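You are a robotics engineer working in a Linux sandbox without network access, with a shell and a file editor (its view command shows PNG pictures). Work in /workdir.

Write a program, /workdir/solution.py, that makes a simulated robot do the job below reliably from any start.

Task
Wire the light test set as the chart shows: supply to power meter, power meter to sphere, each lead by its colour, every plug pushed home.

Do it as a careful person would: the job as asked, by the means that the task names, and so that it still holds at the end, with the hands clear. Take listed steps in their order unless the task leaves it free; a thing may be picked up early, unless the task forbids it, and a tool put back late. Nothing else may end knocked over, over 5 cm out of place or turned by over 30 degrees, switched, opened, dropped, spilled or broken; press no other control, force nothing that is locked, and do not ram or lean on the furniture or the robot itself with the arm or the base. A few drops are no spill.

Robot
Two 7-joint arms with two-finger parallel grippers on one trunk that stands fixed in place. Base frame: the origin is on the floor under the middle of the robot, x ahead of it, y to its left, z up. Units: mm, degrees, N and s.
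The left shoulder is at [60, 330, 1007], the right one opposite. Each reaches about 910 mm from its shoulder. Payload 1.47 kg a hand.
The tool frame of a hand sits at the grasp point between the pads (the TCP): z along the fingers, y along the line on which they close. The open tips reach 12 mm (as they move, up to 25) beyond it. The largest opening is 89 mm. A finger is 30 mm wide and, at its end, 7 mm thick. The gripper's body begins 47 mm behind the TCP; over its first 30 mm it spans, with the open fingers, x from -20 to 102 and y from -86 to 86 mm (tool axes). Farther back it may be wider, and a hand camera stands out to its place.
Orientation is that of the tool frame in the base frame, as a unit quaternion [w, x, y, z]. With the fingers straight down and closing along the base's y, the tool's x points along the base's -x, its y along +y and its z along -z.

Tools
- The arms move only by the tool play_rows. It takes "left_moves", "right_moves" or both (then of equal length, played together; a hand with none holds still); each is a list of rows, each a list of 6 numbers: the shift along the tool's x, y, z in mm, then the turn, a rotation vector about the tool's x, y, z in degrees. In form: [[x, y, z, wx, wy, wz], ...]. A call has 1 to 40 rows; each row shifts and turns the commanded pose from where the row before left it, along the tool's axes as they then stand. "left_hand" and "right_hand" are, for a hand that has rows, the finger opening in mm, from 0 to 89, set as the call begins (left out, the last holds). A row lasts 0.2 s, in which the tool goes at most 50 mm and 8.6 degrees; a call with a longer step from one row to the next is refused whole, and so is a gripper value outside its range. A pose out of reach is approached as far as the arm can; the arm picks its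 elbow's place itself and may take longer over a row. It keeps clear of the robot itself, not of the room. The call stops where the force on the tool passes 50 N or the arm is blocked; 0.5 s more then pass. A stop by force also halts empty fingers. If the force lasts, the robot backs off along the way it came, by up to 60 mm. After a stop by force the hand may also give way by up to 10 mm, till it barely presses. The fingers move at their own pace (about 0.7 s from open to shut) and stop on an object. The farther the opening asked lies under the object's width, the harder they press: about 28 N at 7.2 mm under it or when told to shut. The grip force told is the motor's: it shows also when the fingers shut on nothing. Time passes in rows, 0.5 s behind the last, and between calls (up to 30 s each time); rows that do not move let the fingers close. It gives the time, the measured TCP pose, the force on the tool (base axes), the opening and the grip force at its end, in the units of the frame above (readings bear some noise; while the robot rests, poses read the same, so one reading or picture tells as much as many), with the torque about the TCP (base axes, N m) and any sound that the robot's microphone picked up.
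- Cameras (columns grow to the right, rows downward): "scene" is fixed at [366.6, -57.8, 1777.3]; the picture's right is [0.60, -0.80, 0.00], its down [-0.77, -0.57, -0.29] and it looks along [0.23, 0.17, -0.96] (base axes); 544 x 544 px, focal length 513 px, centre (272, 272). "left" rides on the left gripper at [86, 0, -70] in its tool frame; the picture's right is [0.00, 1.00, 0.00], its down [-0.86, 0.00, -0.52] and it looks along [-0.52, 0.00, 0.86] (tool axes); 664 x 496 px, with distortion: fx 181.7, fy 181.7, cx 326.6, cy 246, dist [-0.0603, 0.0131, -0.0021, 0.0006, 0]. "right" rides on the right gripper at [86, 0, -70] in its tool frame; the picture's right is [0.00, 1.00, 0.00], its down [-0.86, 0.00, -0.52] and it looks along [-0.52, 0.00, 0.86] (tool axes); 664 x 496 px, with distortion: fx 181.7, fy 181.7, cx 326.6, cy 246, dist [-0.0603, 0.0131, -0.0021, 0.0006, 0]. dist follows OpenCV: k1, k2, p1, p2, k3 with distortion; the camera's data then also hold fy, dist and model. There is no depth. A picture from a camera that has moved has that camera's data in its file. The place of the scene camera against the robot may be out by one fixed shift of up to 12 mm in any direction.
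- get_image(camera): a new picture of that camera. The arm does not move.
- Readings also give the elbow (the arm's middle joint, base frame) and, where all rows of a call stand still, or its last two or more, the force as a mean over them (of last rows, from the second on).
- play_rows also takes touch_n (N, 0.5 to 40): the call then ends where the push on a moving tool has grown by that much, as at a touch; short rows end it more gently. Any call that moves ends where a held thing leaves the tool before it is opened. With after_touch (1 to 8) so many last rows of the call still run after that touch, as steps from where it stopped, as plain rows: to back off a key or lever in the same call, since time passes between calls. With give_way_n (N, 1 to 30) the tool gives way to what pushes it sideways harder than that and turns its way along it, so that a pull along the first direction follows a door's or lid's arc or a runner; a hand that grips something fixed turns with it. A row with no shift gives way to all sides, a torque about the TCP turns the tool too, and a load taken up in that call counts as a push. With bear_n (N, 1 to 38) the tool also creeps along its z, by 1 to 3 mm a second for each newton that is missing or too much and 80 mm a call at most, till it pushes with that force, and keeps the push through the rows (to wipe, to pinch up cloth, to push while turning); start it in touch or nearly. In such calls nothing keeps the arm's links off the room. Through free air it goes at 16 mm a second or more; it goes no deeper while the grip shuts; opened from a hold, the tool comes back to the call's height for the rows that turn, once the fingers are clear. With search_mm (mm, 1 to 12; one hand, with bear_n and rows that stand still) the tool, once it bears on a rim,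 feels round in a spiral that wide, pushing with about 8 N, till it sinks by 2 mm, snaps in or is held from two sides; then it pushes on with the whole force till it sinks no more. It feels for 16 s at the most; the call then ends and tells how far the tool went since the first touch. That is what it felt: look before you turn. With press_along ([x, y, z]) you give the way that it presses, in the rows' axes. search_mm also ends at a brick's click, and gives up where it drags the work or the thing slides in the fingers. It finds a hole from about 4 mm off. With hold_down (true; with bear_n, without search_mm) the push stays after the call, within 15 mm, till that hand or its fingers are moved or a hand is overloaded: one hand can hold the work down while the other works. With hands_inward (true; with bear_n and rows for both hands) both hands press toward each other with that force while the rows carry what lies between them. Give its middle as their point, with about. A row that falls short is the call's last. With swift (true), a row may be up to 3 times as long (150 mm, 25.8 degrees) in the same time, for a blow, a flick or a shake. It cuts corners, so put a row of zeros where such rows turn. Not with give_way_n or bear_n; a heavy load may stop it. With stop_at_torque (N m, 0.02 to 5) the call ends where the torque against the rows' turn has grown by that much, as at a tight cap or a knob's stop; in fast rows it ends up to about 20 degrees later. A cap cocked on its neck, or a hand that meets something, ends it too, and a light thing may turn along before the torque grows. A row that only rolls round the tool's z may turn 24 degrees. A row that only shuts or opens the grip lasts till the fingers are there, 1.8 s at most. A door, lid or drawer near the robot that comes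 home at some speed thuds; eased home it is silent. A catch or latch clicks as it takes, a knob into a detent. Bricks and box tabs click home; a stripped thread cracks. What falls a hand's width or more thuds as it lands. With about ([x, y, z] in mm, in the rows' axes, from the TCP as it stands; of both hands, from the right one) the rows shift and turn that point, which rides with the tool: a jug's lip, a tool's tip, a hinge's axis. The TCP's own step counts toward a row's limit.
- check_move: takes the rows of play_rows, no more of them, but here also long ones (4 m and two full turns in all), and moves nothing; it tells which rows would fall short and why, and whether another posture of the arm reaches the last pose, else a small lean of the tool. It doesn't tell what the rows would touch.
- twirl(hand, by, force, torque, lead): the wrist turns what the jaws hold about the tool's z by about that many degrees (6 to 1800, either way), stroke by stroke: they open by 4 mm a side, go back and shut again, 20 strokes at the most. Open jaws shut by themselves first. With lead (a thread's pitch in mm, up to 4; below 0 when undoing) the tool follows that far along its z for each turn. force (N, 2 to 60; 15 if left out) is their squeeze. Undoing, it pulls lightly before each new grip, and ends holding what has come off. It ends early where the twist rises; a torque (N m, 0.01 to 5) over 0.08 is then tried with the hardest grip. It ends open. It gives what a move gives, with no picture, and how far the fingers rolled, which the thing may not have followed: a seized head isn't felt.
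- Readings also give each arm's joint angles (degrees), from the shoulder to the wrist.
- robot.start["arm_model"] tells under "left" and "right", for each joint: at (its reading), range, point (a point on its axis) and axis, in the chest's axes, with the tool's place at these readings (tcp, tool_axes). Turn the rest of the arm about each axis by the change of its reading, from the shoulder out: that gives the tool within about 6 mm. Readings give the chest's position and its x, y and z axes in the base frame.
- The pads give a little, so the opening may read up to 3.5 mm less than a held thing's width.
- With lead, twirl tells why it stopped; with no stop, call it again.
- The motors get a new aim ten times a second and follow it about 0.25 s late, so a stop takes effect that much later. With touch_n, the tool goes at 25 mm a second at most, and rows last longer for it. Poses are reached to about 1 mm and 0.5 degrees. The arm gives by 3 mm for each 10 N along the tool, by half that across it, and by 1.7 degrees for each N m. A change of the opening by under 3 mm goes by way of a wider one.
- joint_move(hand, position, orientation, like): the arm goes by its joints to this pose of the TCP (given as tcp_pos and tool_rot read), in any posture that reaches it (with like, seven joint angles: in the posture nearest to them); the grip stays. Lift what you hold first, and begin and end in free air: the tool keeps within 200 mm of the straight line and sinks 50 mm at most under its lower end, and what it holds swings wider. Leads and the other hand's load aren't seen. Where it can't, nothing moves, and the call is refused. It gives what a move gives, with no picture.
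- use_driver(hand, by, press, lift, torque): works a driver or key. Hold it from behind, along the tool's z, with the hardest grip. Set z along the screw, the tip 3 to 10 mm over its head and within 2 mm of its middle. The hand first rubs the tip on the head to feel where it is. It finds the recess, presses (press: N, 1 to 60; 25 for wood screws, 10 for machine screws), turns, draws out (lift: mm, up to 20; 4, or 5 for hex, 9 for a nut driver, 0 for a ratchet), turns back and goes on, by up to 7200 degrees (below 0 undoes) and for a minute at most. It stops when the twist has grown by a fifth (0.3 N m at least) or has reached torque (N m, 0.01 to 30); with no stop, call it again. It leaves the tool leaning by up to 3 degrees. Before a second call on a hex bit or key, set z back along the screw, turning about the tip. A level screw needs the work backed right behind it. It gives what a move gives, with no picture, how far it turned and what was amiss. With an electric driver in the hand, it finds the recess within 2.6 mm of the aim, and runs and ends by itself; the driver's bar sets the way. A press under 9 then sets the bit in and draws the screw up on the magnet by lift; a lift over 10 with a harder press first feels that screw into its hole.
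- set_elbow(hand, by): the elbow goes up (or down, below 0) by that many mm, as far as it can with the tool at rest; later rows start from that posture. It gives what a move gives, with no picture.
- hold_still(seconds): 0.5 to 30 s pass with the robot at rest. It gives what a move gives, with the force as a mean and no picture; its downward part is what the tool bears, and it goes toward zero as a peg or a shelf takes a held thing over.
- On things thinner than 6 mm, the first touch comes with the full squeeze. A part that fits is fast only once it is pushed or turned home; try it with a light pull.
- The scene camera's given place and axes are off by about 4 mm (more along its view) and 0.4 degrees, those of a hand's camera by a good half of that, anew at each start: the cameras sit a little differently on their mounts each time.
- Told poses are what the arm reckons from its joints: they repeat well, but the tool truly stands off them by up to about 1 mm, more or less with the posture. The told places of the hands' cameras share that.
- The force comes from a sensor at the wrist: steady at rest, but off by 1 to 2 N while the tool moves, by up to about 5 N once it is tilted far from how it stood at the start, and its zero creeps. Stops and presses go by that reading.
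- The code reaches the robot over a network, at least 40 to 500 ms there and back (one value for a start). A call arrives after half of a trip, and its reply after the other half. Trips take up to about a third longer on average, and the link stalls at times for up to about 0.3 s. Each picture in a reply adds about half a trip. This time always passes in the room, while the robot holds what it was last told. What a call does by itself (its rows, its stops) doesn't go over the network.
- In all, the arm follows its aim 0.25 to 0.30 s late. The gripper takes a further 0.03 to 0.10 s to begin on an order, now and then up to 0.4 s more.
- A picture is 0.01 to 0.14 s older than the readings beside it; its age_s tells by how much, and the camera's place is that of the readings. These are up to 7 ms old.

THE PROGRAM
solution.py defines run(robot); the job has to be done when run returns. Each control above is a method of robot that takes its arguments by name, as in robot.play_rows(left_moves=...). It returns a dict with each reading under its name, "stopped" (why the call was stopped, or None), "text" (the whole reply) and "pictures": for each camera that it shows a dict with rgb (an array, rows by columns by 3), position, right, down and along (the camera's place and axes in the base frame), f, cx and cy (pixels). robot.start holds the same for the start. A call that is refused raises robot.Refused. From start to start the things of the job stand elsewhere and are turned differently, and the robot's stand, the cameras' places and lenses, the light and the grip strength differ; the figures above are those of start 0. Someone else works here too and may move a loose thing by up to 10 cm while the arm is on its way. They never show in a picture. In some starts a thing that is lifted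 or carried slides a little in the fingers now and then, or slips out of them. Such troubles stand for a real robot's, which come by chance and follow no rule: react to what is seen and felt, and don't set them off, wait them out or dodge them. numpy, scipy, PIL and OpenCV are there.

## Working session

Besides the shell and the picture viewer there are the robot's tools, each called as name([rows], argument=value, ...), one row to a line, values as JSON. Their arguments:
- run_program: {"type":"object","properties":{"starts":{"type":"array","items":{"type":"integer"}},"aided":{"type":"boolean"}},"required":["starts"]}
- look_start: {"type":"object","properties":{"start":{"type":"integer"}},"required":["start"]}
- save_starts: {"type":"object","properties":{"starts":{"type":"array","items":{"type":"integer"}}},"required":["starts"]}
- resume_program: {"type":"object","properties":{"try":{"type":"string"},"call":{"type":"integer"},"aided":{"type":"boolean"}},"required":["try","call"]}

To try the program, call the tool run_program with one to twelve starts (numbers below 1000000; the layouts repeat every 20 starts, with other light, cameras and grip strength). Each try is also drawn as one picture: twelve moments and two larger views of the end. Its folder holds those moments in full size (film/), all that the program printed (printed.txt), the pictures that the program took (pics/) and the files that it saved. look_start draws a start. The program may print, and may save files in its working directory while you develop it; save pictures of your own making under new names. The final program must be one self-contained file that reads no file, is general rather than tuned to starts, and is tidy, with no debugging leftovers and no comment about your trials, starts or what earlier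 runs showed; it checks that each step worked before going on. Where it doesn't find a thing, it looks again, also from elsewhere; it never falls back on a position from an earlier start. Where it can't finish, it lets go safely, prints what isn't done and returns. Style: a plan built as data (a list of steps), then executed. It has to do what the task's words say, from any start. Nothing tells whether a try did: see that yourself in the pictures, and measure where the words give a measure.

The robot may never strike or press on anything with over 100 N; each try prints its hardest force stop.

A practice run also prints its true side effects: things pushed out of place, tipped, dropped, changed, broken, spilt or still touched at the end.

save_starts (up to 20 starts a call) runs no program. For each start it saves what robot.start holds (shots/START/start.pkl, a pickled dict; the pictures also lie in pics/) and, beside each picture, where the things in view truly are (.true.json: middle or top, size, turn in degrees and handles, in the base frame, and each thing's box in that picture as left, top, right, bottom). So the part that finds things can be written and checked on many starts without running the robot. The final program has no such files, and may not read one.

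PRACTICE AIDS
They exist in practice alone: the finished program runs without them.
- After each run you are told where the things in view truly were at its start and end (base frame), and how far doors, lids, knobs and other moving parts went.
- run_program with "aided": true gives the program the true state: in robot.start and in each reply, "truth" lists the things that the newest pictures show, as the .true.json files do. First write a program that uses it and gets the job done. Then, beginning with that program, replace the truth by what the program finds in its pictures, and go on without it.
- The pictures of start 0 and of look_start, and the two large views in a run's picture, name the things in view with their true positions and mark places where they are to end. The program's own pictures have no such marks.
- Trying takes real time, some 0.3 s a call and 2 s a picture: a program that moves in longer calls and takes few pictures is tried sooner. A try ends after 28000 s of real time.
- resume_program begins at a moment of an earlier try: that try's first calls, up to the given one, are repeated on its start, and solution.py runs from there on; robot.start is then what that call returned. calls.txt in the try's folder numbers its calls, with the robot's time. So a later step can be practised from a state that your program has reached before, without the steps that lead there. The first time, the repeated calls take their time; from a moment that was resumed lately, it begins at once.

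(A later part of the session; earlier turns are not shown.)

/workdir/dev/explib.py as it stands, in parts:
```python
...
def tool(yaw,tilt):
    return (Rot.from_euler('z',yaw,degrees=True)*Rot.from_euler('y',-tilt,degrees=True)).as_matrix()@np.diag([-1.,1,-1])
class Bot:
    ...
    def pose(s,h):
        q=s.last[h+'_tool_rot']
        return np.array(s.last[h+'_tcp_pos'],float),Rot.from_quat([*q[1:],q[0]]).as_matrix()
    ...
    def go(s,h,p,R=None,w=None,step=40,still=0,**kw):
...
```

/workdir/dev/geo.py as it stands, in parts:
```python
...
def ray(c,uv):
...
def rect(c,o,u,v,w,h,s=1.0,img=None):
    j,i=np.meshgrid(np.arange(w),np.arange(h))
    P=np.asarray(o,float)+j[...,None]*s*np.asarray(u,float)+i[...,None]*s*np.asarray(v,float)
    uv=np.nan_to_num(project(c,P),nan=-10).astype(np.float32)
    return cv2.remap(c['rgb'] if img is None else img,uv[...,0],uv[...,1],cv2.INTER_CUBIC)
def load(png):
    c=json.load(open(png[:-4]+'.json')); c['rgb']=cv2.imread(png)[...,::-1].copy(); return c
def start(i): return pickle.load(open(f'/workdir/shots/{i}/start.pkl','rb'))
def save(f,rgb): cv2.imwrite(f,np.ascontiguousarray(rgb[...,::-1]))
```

View /workdir/dev/m1.png

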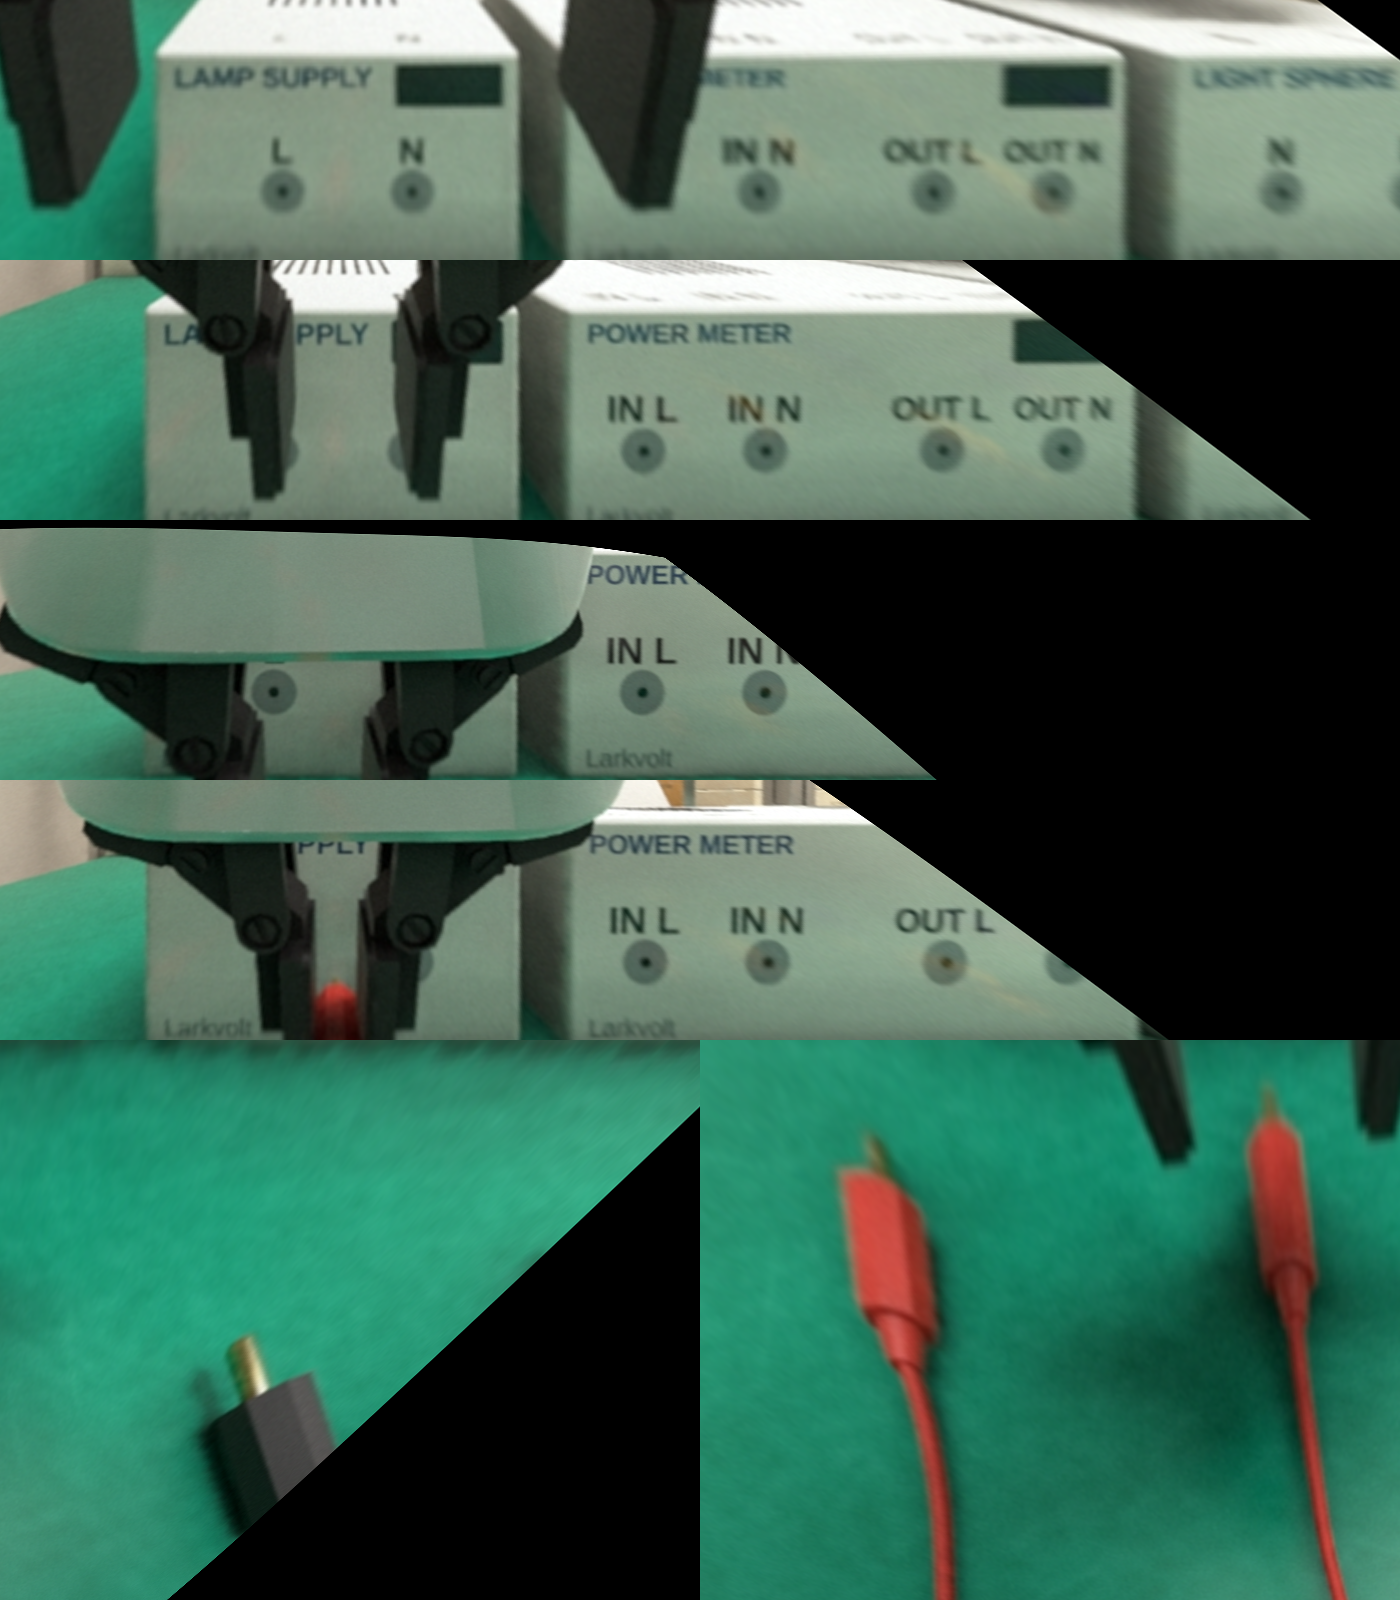

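```bash
cd /workdir/dev; python3 - <<'E'
from geo import *
np.set_printoptions(precision=2,suppress=True)
P='../runs/002_start4/pics/'
obs={'INN':{'002_left':(759,192),'004_left':(765,451-260),'012_left':(765,692-520),'020_left':(768,963-780)},
'INL':{'004_left':(643,451-260),'012_left':(642,692-520),'020_left':(645,963-780)},
'L':{'002_left':(282,192),'012_left':(274,692-520)},
'OUTL':{'002_left':(934,192),'004_left':(942,451-260),'020_left':(945,963-780)},
'OUTN':{'002_left':(1053,192),'004_left':(1063,451-260)},
}
for k,o in obs.items():
    A=np.zeros((3,3));b=np.zeros(3);L=[]
    for f,(u,v) in o.items():
        c=load(P+f+'.png'); p=np.array(c['position']); X=np.array([735,400-u*.5,860-v*.5]); d=(X-p)/np.linalg.norm(X-p)
        M=np.eye(3)-np.outer(d,d);A+=M;b+=M@p;L.append((M,p))
    X=np.linalg.solve(A,b);print(k,X,[round(np.linalg.norm(M@(X-p)),2) for M,p in L])
for f in ('002_left','004_left','012_left','020_left'): print(load(P+f+'.png')['position'])
for i in range(20):
    s=start(i)
    out=[]
    for h in ('left','right'):
        c=s['pictures'][h]; q=s[h+'_tool_rot']
        from scipy.spatial.transform import Rotation as Rot
        R=Rot.from_quat([*q[1:],q[0]]).as_matrix()
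        out+= [R.T@(c['position']-s[h+'_tcp_pos']),R.T@c['along']*100,c['f'],c['cx'],c['cy']]
    print(i,*out)
E
```

```text
INN [717.46  35.83 776.52] [np.float64(1.63), np.float64(0.67), np.float64(1.28), np.float64(0.58)]
INL [714.31  94.81 778.16] [np.float64(0.33), np.float64(0.25), np.float64(0.42)]
L [711.36 257.25 779.22] [np.float64(0.67), np.float64(0.67)]
OUTL [722.21 -52.15 773.24] [np.float64(0.87), np.float64(0.58), np.float64(0.91)]
OUTN [ 725.11 -113.56  770.78] [np.float64(0.25), np.float64(0.25)]
[458.1, 230.9, 945.5]
[537.9, 230.7, 895.7]
[548.7, 222.9, 813.6]
[548.0, 235.4, 852.3]
0 [ 86.34  -0.07 -70.43] [-51.76   0.03  85.57] 181.7 326.6 246.0 [ 85.6  -0.8 -70.2] [-51.66   0.01  85.62] 181.7 326.6 246.0
1 [ 84.8   -0.43 -70.1 ] [-51.74  -0.02  85.57] 181.7 326.6 246.0 [ 85.06   1.   -70.17] [-51.64   0.03  85.63] 181.7 326.6 246.0
2 [ 85.4   -0.63 -70.2 ] [-51.63  -0.07  85.64] 181.7 326.6 246.0 [ 85.     0.13 -70.1 ] [-51.6    0.07  85.66] 181.7 326.6 246.0
3 [ 85.2  -0.6 -70.3] [-51.65  -0.11  85.63] 181.7 326.6 246.0 [ 85.3    0.46 -70.  ] [-51.67  -0.07  85.62] 181.7 326.6 246.0
4 [ 86.     0.94 -70.  ] [-51.74   0.01  85.58] 181.7 326.6 246.0 [ 86.14  -0.56 -69.73] [-51.74   0.04  85.59] 181.7 326.6 246.0
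5 [ 86.5  -0.2 -70.4] [-51.72   0.04  85.59] 181.7 326.6 246.0 [ 85.7   -1.03 -70.1 ] [-51.64  -0.04  85.64] 181.7 326.6 246.0
6 [ 85.46   0.67 -70.27] [-51.5   -0.15  85.71] 181.7 326.6 246.0 [ 86.56  -0.16 -70.17] [-51.58  -0.08  85.67] 181.7 326.6 246.0
7 [ 85.    0.7 -70. ] [-51.73   0.13  85.58] 181.7 326.6 246.0 [ 86.36   0.93 -69.87] [-51.67   0.21  85.61] 181.7 326.6 246.0
8 [ 85.3    0.86 -69.8 ] [-51.68  -0.2   85.61] 181.7 326.6 246.0 [ 86.64   0.3  -70.03] [-51.77  -0.32  85.56] 181.7 326.6 246.0
9 [ 86.2   0.6 -70.3] [-51.82  -0.01  85.52] 181.7 326.6 246.0 [ 86.3  -0.5 -70.3] [-51.84   0.01  85.52] 181.7 326.6 246.0
10 [ 85.2    0.87 -70.3 ] [-51.88  -0.17  85.49] 181.7 326.6 246.0 [ 86.3   0.7 -70.2] [-51.85  -0.09  85.51] 181.7 326.6 246.0
11 [ 84.8   0.3 -70.2] [-51.72   0.07  85.59] 181.7 326.6 246.0 [ 85.96   0.9  -70.07] [-51.69  -0.02  85.6 ] 181.7 326.6 246.0
12 [ 85.4   -0.67 -70.2 ] [-51.61   0.14  85.65] 181.7 326.6 246.0 [ 85.3   0.3 -70.2] [-51.68   0.04  85.62] 181.7 326.6 246.0
13 [ 86.14   0.4  -70.03] [-51.71   0.03  85.6 ] 181.7 326.6 246.0 [ 86.26  -0.66 -70.07] [-51.63  -0.07  85.64] 181.7 326.6 246.0
14 [ 85.2   0.8 -70.1] [-51.7   -0.02  85.6 ] 181.7 326.6 246.0 [ 86.5    0.43 -69.9 ] [-51.75  -0.07  85.57] 181.7 326.6 246.0
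15 [ 86.6   0.  -70.1] [-51.63  -0.12  85.64] 181.7 326.6 246.0 [ 85.4  -0.9 -70.1] [-51.71  -0.11  85.58] 181.7 326.6 246.0
16 [ 85.7  -0.7 -70. ] [-51.7   -0.06  85.59] 181.7 326.6 246.0 [ 84.76   0.27 -70.27] [-51.58  -0.06  85.68] 181.7 326.6 246.0
17 [ 86.4    0.01 -70.2 ] [-51.74   0.05  85.57] 181.7 326.6 246.0 [ 85.9   -0.47 -70.2 ] [-51.77   0.17  85.55] 181.7 326.6 246.0
18 [ 86.4    0.23 -70.1 ] [-51.73  -0.03  85.58] 181.7 326.6 246.0 [ 85.7   -0.89 -69.9 ] [-51.65   0.15  85.62] 181.7 326.6 246.0
19 [ 85.9    0.67 -70.1 ] [-51.93  -0.07  85.47] 181.7 326.6 246.0 [ 86.6    0.12 -70.2 ] [-51.86  -0.1   85.5 ] 181.7 326.6 246.0
```

```bash
cd /workdir; cat dev/explib.py > solution.py; cat >> solution.py <<'E'
def truth(robot,name='red plug'):
    r=robot.get_image(camera='left')
    print([ (t['centre'],t['yaw'],t['tilt']) for t in r['truth'] if t['name']==name])
def run(robot):
    b=Bot(robot) if 'left_tcp_pos' in robot.start else None
    if b is None:
        r=robot.hold_still(seconds=0.5); robot.start.update(r); b=Bot(robot)
    R=tool(0,15)
    b.go('right',[450,-150,1050],tool(0,0))
    b.go('left',[640,257,801.5],R,still=2); truth(robot)
    b.go('left',[665,257,801.5],R,still=2); truth(robot)
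    b.go('left',[665,264,801.5],R,still=2)
    b.go('left',[685,264,801.5],R,step=1,touch_n=2); print(b.last['text']); truth(robot)
    x=b.pose('left')[0][0]
    for dy in (4,3,2,1,0):
        b.go('left',[x-4,257+dy,801.5],R,still=2)
        b.go('left',[x+6,257+dy,801.5],R,step=1,touch_n=4); truth(robot)
    b.go('left',[x+20,257,801.5],R,step=1,touch_n=20); print(b.last['text']); truth(robot)
E
```

```text
(no output)
```

resume_program(try="runs/002_start4", call=17, aided=true)

```text
start 4: the program ran to its end; ended at 47 s after 25 calls; force stops 0; side effects: lab lead red b is still touched; picture: runs/003_start4/film.png
truly, at the start (base frame, mm): red lead middle [541.0, 271.0, 742.0]; red plug middle [648.0, 335.0, 747.0], turned -83.0 degrees; red plug middle [660.0, 236.0, 747.0], turned -83.0 degrees; black lead middle [507.0, 25.0, 742.0]; black plug middle [599.0, 109.0, 747.0], turned -71.0 degrees; black plug middle [631.0, 15.0, 747.0], turned -71.0 degrees; yellow lead middle [532.0, -130.0, 742.0]; yellow plug middle [626.0, -48.0, 747.0], turned -72.0 degrees; yellow plug middle [656.0, -143.0, 747.0], turned -72.0 degrees; blue lead middle [458.0, -292.0, 742.0]; blue plug middle [551.0, -210.0, 747.0], turned -73.0 degrees; blue plug middle [581.0, -305.0, 747.0], turned -73.0 degrees
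truly, at the end (base frame, mm): red lead middle [556.0, 279.0, 749.0]; red plug middle [648.0, 335.0, 747.0], turned -84.0 degrees; red plug middle [686.0, 256.0, 777.0], turned -91.0 degrees; black lead middle [507.0, 25.0, 742.0]; black plug middle [599.0, 109.0, 747.0], turned -71.0 degrees; black plug middle [631.0, 15.0, 747.0], turned -71.0 degrees; yellow lead middle [532.0, -130.0, 742.0]; yellow plug middle [626.0, -48.0, 747.0], turned -72.0 degrees; yellow plug middle [656.0, -143.0, 747.0], turned -72.0 degrees; blue lead middle [458.0, -292.0, 742.0]; blue plug middle [551.0, -210.0, 747.0], turned -73.0 degrees; blue plug middle [581.0, -305.0, 747.0], turned -73.0 degrees; wiring chart middle [1019.0, 90.0, 943.0], turned -90.0 degrees
801.5] -> [676.3 258.6 800.9] err [-5.   0.6 -0.6] [ 0.21 -0.06  0.14] F [-0.6, 1.5, 0.0] T [-0.04, 0.03, 0.03] w 13.5 27.4 stop stopped in row 8 (left hand): the force on the tool changed by as much as was asked; the commanded pose now lies on the row's line, as far along as the tool got pics [] t 40.6 J [-0.9, 32.5, 8.2, 106.5, -13.3, 26.9, -163.3]
[([648.0, 335.0, 747.0], -84.0, 90), ([687.0, 259.0, 779.0], -90.0, 91)]
go left [671.3 257.  801.5] -> [671.1 256.8 801.4] err [-0.2 -0.2 -0.1] [-0.34  0.18 -0.04] F [0.4, 0.6, -0.2] T [-0.08, 0.06, -0.03] w 13.5 28.3 stop None pics [] t 41.9 J [-1.3, 31.7, 8.8, 107.7, -12.8, 26.7, -163.6]
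go left [681.3 257.  801.5] -> [675.5 256.1 801. ] err [-5.8 -0.9 -0.5] [-0.34  0.3  -0.04] F [-0.4, 0.3, -0.4] T [-0.04, 0.06, -0.01] w 13.5 27.5 stop stopped in row 7 (left hand): the force on the tool changed by as much as was asked; the commanded pose now lies on the row's line, as far along as the tool got pics [] t 43.9 J [-1.3, 32.5, 8.9, 106.5, -12.9, 27.1, -163.7]
[([648.0, 335.0, 747.0], -84.0, 90), ([686.0, 256.0, 779.0], -90.0, 91)]
go left [695.3 257.  801.5] -> [676.6 256.4 799.3] err [-18.7  -0.6  -2.2] [-0.01  1.56  0.11] F [-1.5, 0.0, 0.5] T [0.02, 0.08, 0.01] w 13.5 28.4 stop stopped in row 12 (left hand): the force on the tool changed by as much as was asked; the commanded pose now lies on the row's line, as far along as the tool got pics [] t 47.0 J [-1.3, 33.3, 9.0, 104.8, -12.9, 29.3, -163.7]
time_s: 47.0
left_tcp_pos: [676.6, 256.4, 799.3]
left_tool_rot: [0.117, -0.001, 0.993, 0.0]
left_contact_force: [-1.5, 0.0, 0.5]
left_ft_torque: [0.02, 0.08, 0.01]
left_gripper_width: 13.5
left_finger_force: 28.4
left_joint angles: [-1.3, 33.3, 9.0, 104.8, -12.9, 29.3, -163.7]
left_elbow: [264.9, 326.0, 1222.9]
right_tcp_pos: [449.4, -149.5, 1050.1]
right_tool_rot: [0.0, 0.0, 1.0, 0.001]
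right_contact_force: [-0.6, -0.2, 0.3]
right_ft_torque: [0.02, -0.08, 0.01]
right_gripper_width: 88.8
right_finger_force: 0.0
right_joint angles: [138.6, -77.3, -54.0, 107.0, -64.4, 118.9, -103.6]
right_elbow: [297.0, -483.0, 1101.2]
left joints allow a turn about the tool's z of: [40.0, -360.0]
chest position: [0.1, 0.0, 1007.1]
chest axes: [[1.0, 0.0, 0.0001], [0.0, 1.0, 0.0], [-0.0001, 0.0, 1.0]]
stopped in row 12 (left hand): the force on the tool changed by as much as was asked; the commanded pose now lies on the row's line, as far along as the tool got
[([648.0, 335.0, 747.0], -84.0, 90), ([686.0, 256.0, 777.0], -91.0, 95)]
```

```bash
cd /workdir; grep -E "^go|^\[" runs/003_start4/printed.txt | sed 's/stopped in row \([0-9]*\).*pics/ROW\1/' | cut -c1-230; ls runs/003_start4/pics; python3 - <<'E'
import cv2,numpy as np,glob
fs=sorted(glob.glob('runs/003_start4/pics/*left.png'))[-9:]
ims=[cv2.resize(cv2.imread(f)[255:345,290:360],None,fx=5.5,fy=5.5,interpolation=cv2.INTER_CUBIC)[::-1,::-1] for f in fs]
ims.append(ims[0]*0)
cv2.imwrite('dev/z1.png',np.vstack([np.hstack(ims[:5]),np.hstack(ims[5:])]))
E
```

```text
go right [ 450. -150. 1050.] -> [ 449.3 -149.5 1049.6] err [-0.7  0.5 -0.4] [ 0.11 -0.34  0.11] F [-0.2, 0.1, 0.0] T [-0.03, -0.03, 0.0] w 88.8 0.1 stop None pics [] t 18.6 J [138.5, -77.5, -53.9, 107.4, -64.6, 118.8, -103.5]
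go left [640.  257.  801.5] -> [640.1 256.7 801.6] err [ 0.1 -0.3  0.1] [-0.1  -0.17 -0.13] F [0.3, -0.1, -0.1] T [0.01, 0.05, 0.0] w 13.5 28.3 stop None pics [] t 19.8 J [4.3, 26.6, 3.1, 116.1, -8.1, 22.4, -166.2]
[([648.0, 335.0, 747.0], -83.0, 90), ([651.0, 257.0, 779.0], -90.0, 90)]
go left [665.  257.  801.5] -> [664.7 257.4 802. ] err [-0.3  0.4  0.5] [-0.1  -0.17 -0.13] F [0.2, -0.1, -0.2] T [0.01, 0.03, 0.0] w 13.5 27.3 stop None pics [] t 21.1 J [3.7, 30.2, 3.5, 110.0, -8.0, 24.9, -166.8]
[([648.0, 335.0, 747.0], -83.0, 90), ([676.0, 257.0, 779.0], -90.0, 92)]
go left [665.  264.  801.5] -> [664.6 264.4 801.9] err [-0.4  0.4  0.4] [-0.1  -0.17 -0.13] F [0.5, 0.1, -0.4] T [-0.02, 0.06, -0.01] w 13.5 28.1 stop None pics [] t 22.4 J [2.8, 30.1, 3.7, 110.2, -7.8, 24.8, -167.6]
go left [685.  264.  801.5] -> [675.3 264.1 801.5] err [-9.7  0.1  0. ] [-0.1  -0.17 -0.13] F [0.1, 0.2, -0.7] T [-0.05, 0.08, -0.02] w 13.5 27.6 stop ROW12 [] t 25.4 J [-1.2, 32.0, 8.0, 107.3, -12.4, 26.3, -164.8]
[([648.0, 335.0, 747.0], -83.0, 90), ([686.0, 264.0, 779.0], -90.0, 92)]
go left [671.3 261.  801.5] -> [671.4 261.1 801.6] err [0.1 0.1 0.1] [-0.1  -0.17 -0.13] F [0.4, 0.3, -0.2] T [-0.04, 0.05, -0.02] w 13.5 28.1 stop None pics [] t 26.8 J [-0.9, 31.5, 7.9, 108.2, -12.5, 25.9, -164.2]
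go left [681.3 261.  801.5] -> [680.2 260.2 801.7] err [-1.1 -0.8  0.2] [-0.08 -0.06 -0.24] F [-2.9, -0.9, 1.1] T [-0.03, 0.08, -0.04] w 13.5 27.8 stop None pics [] t 29.3 J [-1.0, 32.9, 8.1, 105.7, -12.5, 27.1, -164.5]
[([648.0, 335.0, 747.0], -83.0, 90), ([691.0, 260.0, 779.0], -90.0, 91)]
go left [671.3 260.  801.5] -> [671.7 259.9 801.3] err [ 0.4 -0.1 -0.2] [ 0.11 -0.06  0.01] F [0.3, 0.1, 0.1] T [-0.02, 0.05, 0.0] w 13.5 27.9 stop None pics [] t 30.8 J [-0.8, 31.7, 7.9, 107.8, -12.9, 26.4, -163.7]
go left [681.3 260.  801.5] -> [680.5 260.  801.9] err [-0.8  0.   0.4] [ 0.13 -0.06 -0.1 ] F [1.2, -0.2, 0.0] T [-0.03, 0.06, -0.03] w 13.5 27.6 stop ROW10 [] t 33.6 J [-0.9, 33.0, 8.1, 105.5, -12.9, 27.3, -164.0]
[([648.0, 335.0, 747.0], -83.0, 90), ([691.0, 260.0, 779.0], -90.0, 91)]
go left [671.3 259.  801.5] -> [671.3 258.8 800.4] err [ 0.  -0.2 -1.1] [ 0.11 -0.06  0.01] F [0.2, 0.4, 0.0] T [-0.06, 0.04, -0.02] w 13.5 27.7 stop None pics [] t 34.9 J [-0.8, 31.7, 8.1, 107.9, -13.1, 26.3, -163.5]
go left [681.3 259.  801.5] -> [676.4 259.1 800.7] err [-4.9  0.1 -0.8] [ 0.11 -0.06  0.01] F [-0.7, 0.5, 0.7] T [-0.03, -0.02, 0.0] w 13.5 27.8 stop ROW8 [] t 37.1 J [-0.9, 32.5, 8.1, 106.6, -13.2, 26.8, -163.6]
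[([648.0, 335.0, 747.0], -84.0, 90), ([687.0, 259.0, 778.0], -90.0, 91)]
go left [671.3 258.  801.5] -> [671.2 258.3 801.1] err [-0.1  0.3 -0.4] [ 0.13 -0.06 -0.1 ] F [0.5, 0.2, -0.3] T [-0.02, 0.06, -0.01] w 13.5 27.8 stop None pics [] t 38.4 J [-0.8, 31.6, 8.2, 107.9, -13.3, 26.4, -163.3]
go left [681.3 258.  801.5] -> [676.3 258.6 800.9] err [-5.   0.6 -0.6] [ 0.21 -0.06  0.14] F [-0.6, 1.5, 0.0] T [-0.04, 0.03, 0.03] w 13.5 27.4 stop ROW8 [] t 40.6 J [-0.9, 32.5, 8.2, 106.5, -13.3, 26.9, -163.3]
[([648.0, 335.0, 747.0], -84.0, 90), ([687.0, 259.0, 779.0], -90.0, 91)]
go left [671.3 257.  801.5] -> [671.1 256.8 801.4] err [-0.2 -0.2 -0.1] [-0.34  0.18 -0.04] F [0.4, 0.6, -0.2] T [-0.08, 0.06, -0.03] w 13.5 28.3 stop None pics [] t 41.9 J [-1.3, 31.7, 8.8, 107.7, -12.8, 26.7, -163.6]
go left [681.3 257.  801.5] -> [675.5 256.1 801. ] err [-5.8 -0.9 -0.5] [-0.34  0.3  -0.04] F [-0.4, 0.3, -0.4] T [-0.04, 0.06, -0.01] w 13.5 27.5 stop ROW7 [] t 43.9 J [-1.3, 32.5, 8.9, 106.5, -12.9, 27.1, -163.7]
[([648.0, 335.0, 747.0], -84.0, 90), ([686.0, 256.0, 779.0], -90.0, 91)]
go left [695.3 257.  801.5] -> [676.6 256.4 799.3] err [-18.7  -0.6  -2.2] [-0.01  1.56  0.11] F [-1.5, 0.0, 0.5] T [0.02, 0.08, 0.01] w 13.5 28.4 stop ROW12 [] t 47.0 J [-1.3, 33.3, 9.0, 104.8, -12.9, 29.3, -163.7]
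[([648.0, 335.0, 747.0], -84.0, 90), ([686.0, 256.0, 777.0], -91.0, 95)]
024_left.json
024_left.png
026_left.json
026_left.png
030_left.json
030_left.png
033_left.json
033_left.png
037_left.json
037_left.png
041_left.json
041_left.png
044_left.json
044_left.png
048_left.json
048_left.png
050_left.json
050_left.png
```

View /workdir/dev/z1.png

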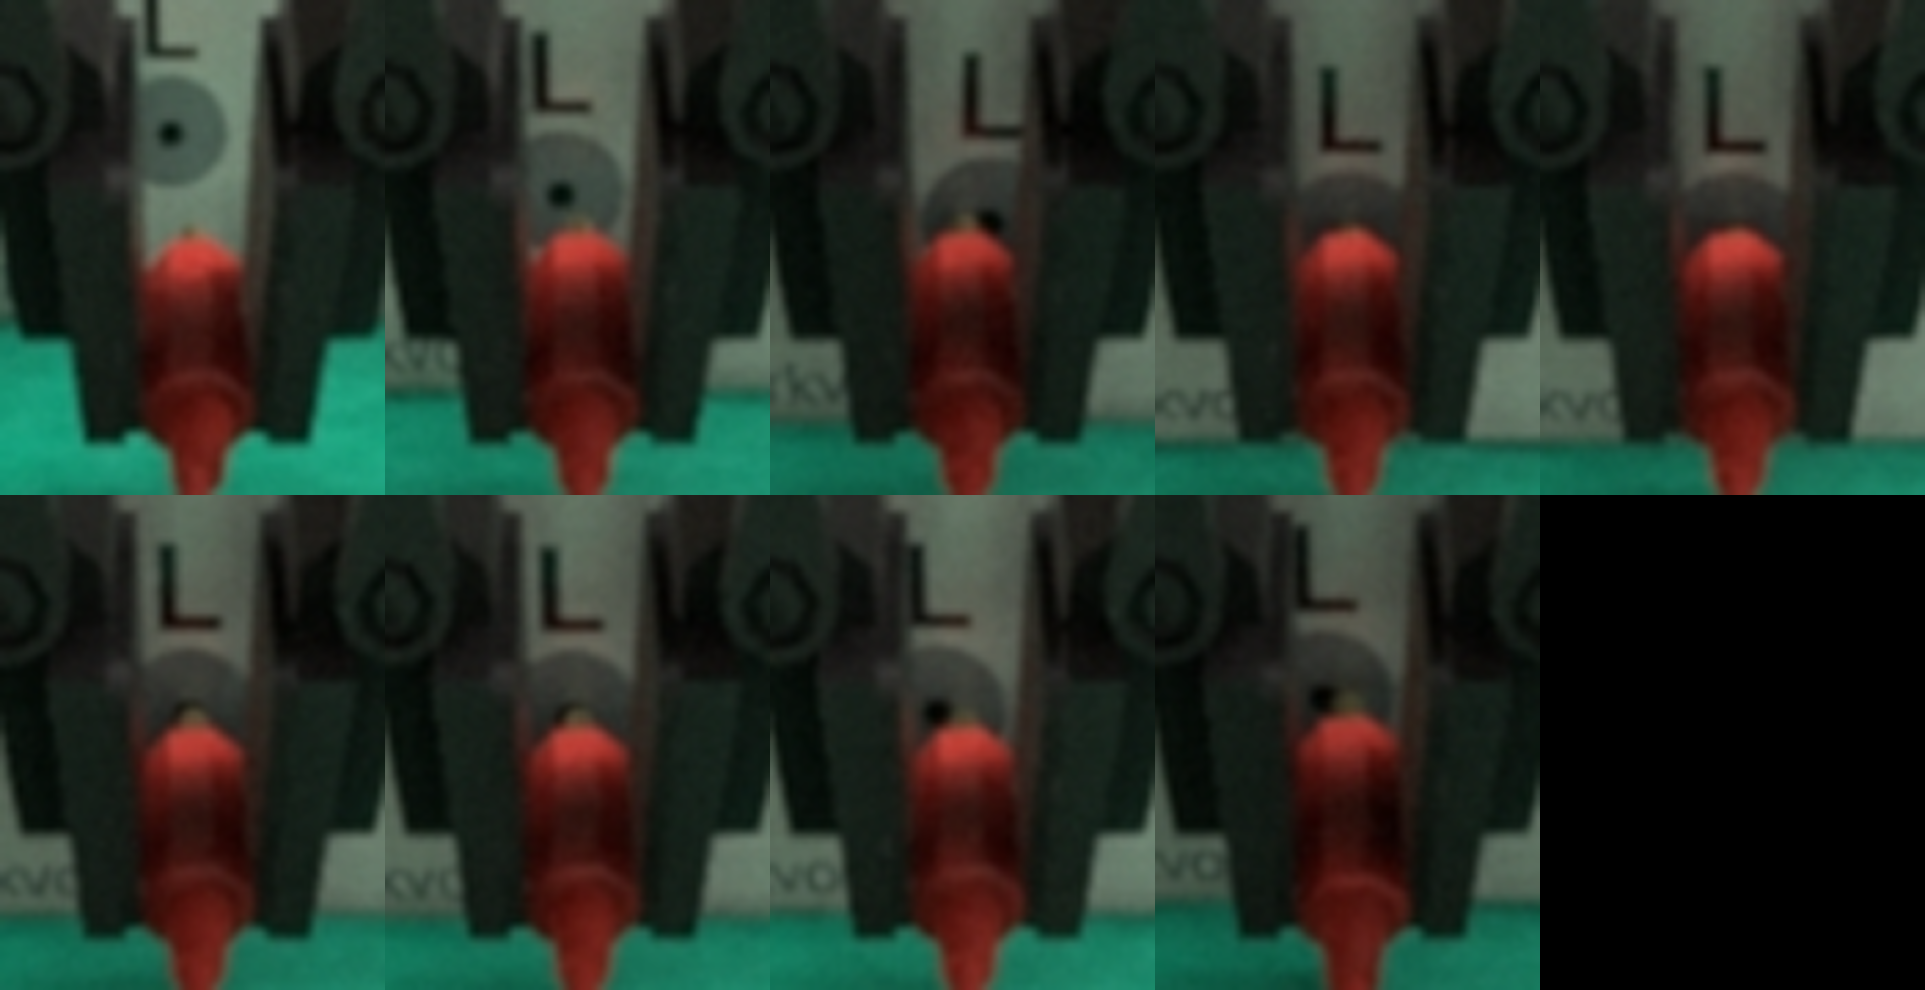

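```bash
cd /workdir; cat dev/explib.py > solution.py; cat >> solution.py <<'E'
def truth(robot,name='red plug'):
    r=robot.get_image(camera='left')
    print([ (t['centre'],t['yaw'],t['tilt']) for t in r['truth'] if t['name']==name])
def run(robot):
    b=Bot(robot)
    R=tool(0,15)
    b.go('left',[665,263,802.5],R,still=2); truth(robot)
    b.go('left',[685,263,802.5],R,step=1,touch_n=2)
    ax=[float(v) for v in R.T@[1,0,0]]
    r=robot.play_rows(left_moves=[[0]*6]*3,bear_n=10,search_mm=6,press_along=ax); print(r['text']); b.last=r; b.cmd['left']=(b.pose('left')[0],R); truth(robot)
    p=b.pose('left')[0]
    for k in range(1,12):
        b.go('left',p+[1.5*k,0,0],R,still=3); print([l for l in b.last['text'].split('\n') if not l.startswith(('left','right','chest','time'))])
        if b.last['left_contact_force'][0]<-30: break
    truth(robot)
    p=b.cmd['left'][0]
    for k in range(1,16):
        b.go('left',p-[1.5*k,0,0],R,still=3); print([l for l in b.last['text'].split('\n') if not l.startswith(('left','right','chest','time'))])
    truth(robot)
E
```

```text
(no output)
```

resume_program(try="runs/002_start4", call=17, aided=true)

```text
start 4: the program ran to its end; ended at 63 s after 33 calls; force stops 0; side effects: lab lead red b is still touched; picture: runs/004_start4/film.png
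truly, at the start (base frame, mm): red lead middle [541.0, 271.0, 742.0]; red plug middle [648.0, 335.0, 747.0], turned -83.0 degrees; red plug middle [660.0, 236.0, 747.0], turned -83.0 degrees; black lead middle [507.0, 25.0, 742.0]; black plug middle [599.0, 109.0, 747.0], turned -71.0 degrees; black plug middle [631.0, 15.0, 747.0], turned -71.0 degrees; yellow lead middle [532.0, -130.0, 742.0]; yellow plug middle [626.0, -48.0, 747.0], turned -72.0 degrees; yellow plug middle [656.0, -143.0, 747.0], turned -72.0 degrees; blue lead middle [458.0, -292.0, 742.0]; blue plug middle [551.0, -210.0, 747.0], turned -73.0 degrees; blue plug middle [581.0, -305.0, 747.0], turned -73.0 degrees
truly, at the end (base frame, mm): red lead middle [564.0, 279.0, 755.0]; red plug middle [648.0, 336.0, 747.0], turned -84.0 degrees; red plug middle [700.0, 260.0, 782.0], turned -90.0 degrees; black lead middle [507.0, 25.0, 742.0]; black plug middle [599.0, 109.0, 747.0], turned -71.0 degrees; black plug middle [631.0, 15.0, 747.0], turned -71.0 degrees; yellow lead middle [532.0, -130.0, 742.0]; yellow plug middle [626.0, -48.0, 747.0], turned -72.0 degrees; yellow plug middle [656.0, -143.0, 747.0], turned -72.0 degrees; blue lead middle [458.0, -292.0, 742.0]; wiring chart middle [1019.0, 90.0, 943.0], turned -90.0 degrees
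9, 36.1, 6.6, 98.9, -9.9, 33.6, -166.3]
[]
go left [696.6 259.7 803.5] -> [692.7 259.7 801.2] err [-3.9  0.  -2.3] [0.33 2.94 0.16] F [-8.0, 1.2, 0.7] T [-0.03, 0.37, 0.01] w 13.5 27.5 stop None pics [] t 48.9 J [0.9, 36.0, 6.6, 99.0, -9.9, 33.5, -166.3]
[]
go left [695.1 259.7 803.5] -> [692.9 260.  801.3] err [-2.2  0.3 -2.2] [0.31 2.6  0.27] F [-3.4, 0.9, -1.0] T [0.0, 0.34, 0.02] w 13.5 27.8 stop None pics [] t 50.3 J [0.9, 35.9, 6.5, 99.3, -10.0, 33.0, -166.2]
[]
go left [693.6 259.7 803.5] -> [692.8 260.1 801.3] err [-0.8  0.4 -2.2] [0.33 2.48 0.16] F [-2.2, 0.0, -4.3] T [-0.04, 0.33, -0.02] w 13.5 28.3 stop None pics [] t 51.7 J [0.8, 35.8, 6.6, 99.5, -10.0, 32.8, -166.3]
[]
go left [692.1 259.7 803.5] -> [692.7 260.1 801.5] err [ 0.6  0.4 -2. ] [0.33 2.37 0.16] F [0.3, -0.4, -5.0] T [0.02, 0.27, 0.0] w 13.5 27.9 stop None pics [] t 53.1 J [0.8, 35.7, 6.5, 99.8, -10.0, 32.5, -166.2]
[]
go left [690.6 259.7 803.5] -> [692.  259.8 802.5] err [ 1.4  0.1 -1. ] [0.33 1.9  0.16] F [4.3, -0.2, -5.9] T [0.0, 0.11, -0.01] w 13.5 27.6 stop None pics [] t 54.4 J [0.9, 35.3, 6.5, 100.3, -10.2, 31.9, -166.0]
[]
go left [689.1 259.7 803.5] -> [692.  259.8 803.3] err [ 2.9  0.1 -0.2] [0.31 1.67 0.27] F [6.4, 0.0, -6.2] T [-0.02, 0.05, -0.01] w 13.5 28.2 stop None pics [] t 55.9 J [0.9, 35.1, 6.4, 100.6, -10.2, 31.6, -165.9]
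[]
go left [687.6 259.7 803.5] -> [691.9 259.9 803.8] err [4.3 0.2 0.3] [0.21 1.45 0.14] F [8.5, -0.6, -6.4] T [-0.04, 0.0, -0.03] w 13.5 28.0 stop None pics [] t 57.2 J [0.8, 34.9, 6.5, 100.9, -10.2, 31.2, -166.0]
[]
go left [686.1 259.7 803.5] -> [691.8 259.8 804.3] err [5.7 0.1 0.8] [0.21 1.33 0.14] F [10.3, -0.6, -6.6] T [-0.03, -0.04, -0.03] w 13.5 27.9 stop None pics [] t 58.7 J [0.8, 34.8, 6.5, 101.2, -10.3, 31.0, -165.9]
[]
go left [684.6 259.7 803.5] -> [691.2 259.8 804.6] err [6.6 0.1 1.1] [0.2  0.99 0.26] F [12.9, -0.3, -6.9] T [-0.04, -0.15, -0.03] w 13.5 28.2 stop None pics [] t 60.1 J [0.9, 34.5, 6.4, 101.7, -10.4, 30.4, -165.7]
[]
go left [683.1 259.7 803.5] -> [690.5 259.7 804.5] err [7.4 0.  1. ] [0.2  0.75 0.26] F [16.2, -0.2, -8.3] T [-0.08, -0.21, -0.04] w 13.5 27.5 stop None pics [] t 61.5 J [0.9, 34.3, 6.4, 102.1, -10.5, 30.0, -165.6]
[]
go left [681.6 259.7 803.5] -> [689.9 259.9 805. ] err [8.3 0.2 1.5] [0.1  0.64 0.13] F [18.5, -0.8, -9.4] T [-0.1, -0.33, -0.06] w 13.5 28.2 stop None pics [] t 62.9 J [0.8, 34.1, 6.4, 102.5, -10.5, 29.6, -165.6]
[]
[([648.0, 336.0, 747.0], -84.0, 90), ([700.0, 260.0, 782.0], -90.0, 86)]
```

```bash
cd /workdir; grep -vE "^right|^chest|^left_(el|jo|gr|fi)|^\[\]" runs/004_start4/printed.txt | sed 's/stopped in row \([0-9]*\).*pics/ROW\1/; s/ J \[.*//' | cut -c1-400
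```

```text
go left [665.  263.  802.5] -> [664.9 262.9 803.2] err [-0.1 -0.1  0.7] [ 0.03 -0.06 -0.23] F [0.1, 0.1, -0.6] T [-0.02, 0.0, -0.01] w 13.5 28.2 stop None pics [] t 17.6
[([648.0, 335.0, 747.0], -83.0, 90), ([676.0, 263.0, 780.0], -90.0, 90)]
go left [685.  263.  802.5] -> [675.4 263.3 802.2] err [-9.6  0.3 -0.3] [ 0.03  0.05 -0.23] F [-0.7, 0.1, 0.0] T [-0.01, 0.04, 0.0] w 13.5 27.9 stop ROW12 [] t 20.8
time_s: 26.4
left_tcp_pos: [687.6, 259.7, 803.5]
left_tool_rot: [0.113, -0.002, 0.994, 0.003]
left_contact_force: [-1.0, 0.2, -0.9]
left_mean force: [-6.21, 0.67, 0.13]
left_ft_torque: [-0.03, 0.1, 0.0]
left joints allow a turn about the tool's z of: [30.0, -360.0]
the left tool went since the first touch: [11.8, -3.5, 1.0]
stopped in row 3 (left hand): it sank and bears again, or is held from two sides; the commanded pose is now the measured one
[([648.0, 336.0, 747.0], -83.0, 90), ([697.0, 260.0, 780.0], -90.0, 89)]
go left [689.1 259.7 803.5] -> [687.6 259.7 803.6] err [-1.5  0.   0.1] [0.33 2.14 0.16] F [-3.1, 0.1, 0.1] T [0.0, 0.1, 0.0] w 13.5 27.6 stop None pics [] t 27.9
go left [690.6 259.7 803.5] -> [687.7 259.6 803.7] err [-2.9 -0.1  0.2] [0.31 2.26 0.27] F [-8.5, 0.9, 2.3] T [0.02, 0.18, 0.04] w 13.5 28.2 stop None pics [] t 29.3
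go left [692.1 259.7 803.5] -> [688.  259.6 803.7] err [-4.1 -0.1  0.2] [0.31 2.37 0.27] F [-10.5, 0.9, 3.2] T [0.02, 0.18, 0.02] w 13.5 27.9 stop None pics [] t 30.7
go left [693.6 259.7 803.5] -> [690.2 259.7 803.2] err [-3.4  0.  -0.3] [0.33 2.37 0.16] F [-8.4, 0.7, 2.1] T [0.0, 0.21, 0.01] w 13.5 28.1 stop None pics [] t 32.1
go left [695.1 259.7 803.5] -> [692.1 259.6 803.2] err [-3.  -0.1 -0.3] [0.33 2.37 0.16] F [-8.5, 0.6, 2.3] T [0.0, 0.19, 0.01] w 13.5 28.1 stop None pics [] t 33.5
['heard: snap']
go left [696.6 259.7 803.5] -> [692.3 259.6 803.2] err [-4.3 -0.1 -0.3] [0.33 2.48 0.16] F [-10.5, 1.1, 2.9] T [-0.01, 0.18, 0.01] w 13.5 27.7 stop None pics [] t 34.9
go left [698.1 259.7 803.5] -> [692.4 259.6 802.9] err [-5.7 -0.1 -0.6] [0.33 2.6  0.16] F [-13.1, 1.1, 3.7] T [0.0, 0.17, 0.0] w 13.5 27.2 stop None pics [] t 36.2
go left [699.6 259.7 803.5] -> [692.6 259.7 802.4] err [-7.   0.  -1.1] [0.42 2.95 0.29] F [-18.2, 2.2, 6.2] T [-0.02, 0.3, 0.03] w 13.5 27.7 stop None pics [] t 37.6
go left [701.1 259.7 803.5] -> [692.7 259.7 802.1] err [-8.4  0.  -1.4] [0.42 3.18 0.29] F [-20.7, 2.1, 7.2] T [0.0, 0.38, 0.03] w 13.5 27.8 stop None pics [] t 39.0
go left [702.6 259.7 803.5] -> [692.8 259.7 801.9] err [-9.8  0.  -1.6] [0.33 3.41 0.16] F [-22.6, 2.4, 7.9] T [-0.05, 0.47, 0.02] w 13.5 27.8 stop None pics [] t 40.4
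go left [704.1 259.7 803.5] -> [693.1 259.7 801.7] err [-11.    0.   -1.8] [0.44 3.64 0.17] F [-26.0, 2.3, 8.2] T [-0.05, 0.56, 0.01] w 14.0 27.4 stop None pics [] t 41.8
[([648.0, 336.0, 747.0], -84.0, 90), ([702.0, 260.0, 779.0], -90.0, 91)]
go left [702.6 259.7 803.5] -> [693.  259.7 801.6] err [-9.6  0.  -1.9] [0.33 3.52 0.16] F [-22.2, 2.4, 7.0] T [-0.06, 0.49, 0.01] w 13.5 27.3 stop None pics [] t 43.3
go left [701.1 259.7 803.5] -> [692.9 259.7 801.5] err [-8.2  0.  -2. ] [0.42 3.29 0.29] F [-19.9, 2.3, 6.2] T [-0.03, 0.45, 0.03] w 13.5 27.5 stop None pics [] t 44.7
go left [699.6 259.7 803.5] -> [692.9 259.7 801.4] err [-6.7  0.  -2.1] [0.42 3.18 0.29] F [-17.3, 2.2, 5.4] T [-0.01, 0.45, 0.02] w 13.5 28.0 stop None pics [] t 46.1
go left [698.1 259.7 803.5] -> [692.7 259.7 801.3] err [-5.4  0.  -2.2] [0.33 2.94 0.16] F [-11.5, 1.4, 3.2] T [-0.04, 0.4, 0.01] w 13.5 27.5 stop None pics [] t 47.5
go left [696.6 259.7 803.5] -> [692.7 259.7 801.2] err [-3.9  0.  -2.3] [0.33 2.94 0.16] F [-8.0, 1.2, 0.7] T [-0.03, 0.37, 0.01] w 13.5 27.5 stop None pics [] t 48.9
go left [695.1 259.7 803.5] -> [692.9 260.  801.3] err [-2.2  0.3 -2.2] [0.31 2.6  0.27] F [-3.4, 0.9, -1.0] T [0.0, 0.34, 0.02] w 13.5 27.8 stop None pics [] t 50.3
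go left [693.6 259.7 803.5] -> [692.8 260.1 801.3] err [-0.8  0.4 -2.2] [0.33 2.48 0.16] F [-2.2, 0.0, -4.3] T [-0.04, 0.33, -0.02] w 13.5 28.3 stop None pics [] t 51.7
go left [692.1 259.7 803.5] -> [692.7 260.1 801.5] err [ 0.6  0.4 -2. ] [0.33 2.37 0.16] F [0.3, -0.4, -5.0] T [0.02, 0.27, 0.0] w 13.5 27.9 stop None pics [] t 53.1
go left [690.6 259.7 803.5] -> [692.  259.8 802.5] err [ 1.4  0.1 -1. ] [0.33 1.9  0.16] F [4.3, -0.2, -5.9] T [0.0, 0.11, -0.01] w 13.5 27.6 stop None pics [] t 54.4
go left [689.1 259.7 803.5] -> [692.  259.8 803.3] err [ 2.9  0.1 -0.2] [0.31 1.67 0.27] F [6.4, 0.0, -6.2] T [-0.02, 0.05, -0.01] w 13.5 28.2 stop None pics [] t 55.9
go left [687.6 259.7 803.5] -> [691.9 259.9 803.8] err [4.3 0.2 0.3] [0.21 1.45 0.14] F [8.5, -0.6, -6.4] T [-0.04, 0.0, -0.03] w 13.5 28.0 stop None pics [] t 57.2
go left [686.1 259.7 803.5] -> [691.8 259.8 804.3] err [5.7 0.1 0.8] [0.21 1.33 0.14] F [10.3, -0.6, -6.6] T [-0.03, -0.04, -0.03] w 13.5 27.9 stop None pics [] t 58.7
go left [684.6 259.7 803.5] -> [691.2 259.8 804.6] err [6.6 0.1 1.1] [0.2  0.99 0.26] F [12.9, -0.3, -6.9] T [-0.04, -0.15, -0.03] w 13.5 28.2 stop None pics [] t 60.1
go left [683.1 259.7 803.5] -> [690.5 259.7 804.5] err [7.4 0.  1. ] [0.2  0.75 0.26] F [16.2, -0.2, -8.3] T [-0.08, -0.21, -0.04] w 13.5 27.5 stop None pics [] t 61.5
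go left [681.6 259.7 803.5] -> [689.9 259.9 805. ] err [8.3 0.2 1.5] [0.1  0.64 0.13] F [18.5, -0.8, -9.4] T [-0.1, -0.33, -0.06] w 13.5 28.2 stop None pics [] t 62.9
[([648.0, 336.0, 747.0], -84.0, 90), ([700.0, 260.0, 782.0], -90.0, 86)]
```

```bash
cd /workdir/dev; python3 - <<'E'
from geo import *
ims=[]
for i in (13,16,3):
    s=start(i); c=s['pictures']['scene']; p=np.array(s['right_tcp_pos'])
    im=rect(c,p+[-150,0,260],[1,0,0],[0,0,-1],520,600,0.5)
    for k in range(-150,110,50): cv2.line(im,((k+150)*2,0),((k+150)*2,600),(255,255,0) if k else (255,0,0),1)
    for k in range(0,260,50): cv2.line(im,(0,(260-k)*2),(520,(260-k)*2),(255,255,0) if k else (255,0,0),1)
    ims.append(im)
top=np.hstack(ims)
# sphere: start 1 (scene from right), start 4 (from left), start 7 (above)
ims=[]
for i in (1,4,7):
    s=start(i); c=s['pictures']['scene']
    rgb=c['rgb'].astype(int); m=((rgb[...,2]-rgb[...,0]>35)&(rgb[...,2]>rgb[...,1]+8)).astype(np.uint8)
    m=cv2.morphologyEx(m,cv2.MORPH_OPEN,np.ones((9,9)));m=cv2.morphologyEx(m,cv2.MORPH_CLOSE,np.ones((15,15)))
    cn=max(cv2.findContours(m,0,1)[0],key=cv2.contourArea); h=cv2.convexHull(cn)[:,0].astype(float)
    d=ray(c,h); a=np.linalg.lstsq(d,np.ones(len(d)),rcond=None)[0]; ca=1/np.linalg.norm(a); a*=ca
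    for z in (930,940,950):
        t=(z-c['position'][2])/a[2]; print(i,c['position']+a*t,t*np.sqrt(1-ca*ca))
c=load('../runs/002_start4/pics/022_scene.png')
save('m1.png',top)
E
```

```text
1 [ 810.21556378 -277.37982585  930.        ] 82.22758657319662
1 [ 800.17294321 -285.76861072  940.        ] 81.10272218779036
1 [ 790.13032264 -294.15739559  950.        ] 79.97785780238412
4 [ 866.83194922 -289.26383899  930.        ] 88.88676141653539
4 [ 857.21680522 -265.10440023  940.        ] 86.82202828258568
4 [ 847.60166122 -240.94496146  950.        ] 84.75729514863595
7 [ 801.73759876 -348.03474637  930.        ] 87.38845333301376
7 [ 797.43173606 -345.28272009  940.        ] 86.37513638805767
7 [ 793.12587337 -342.53069381  950.        ] 85.36181944310157
```

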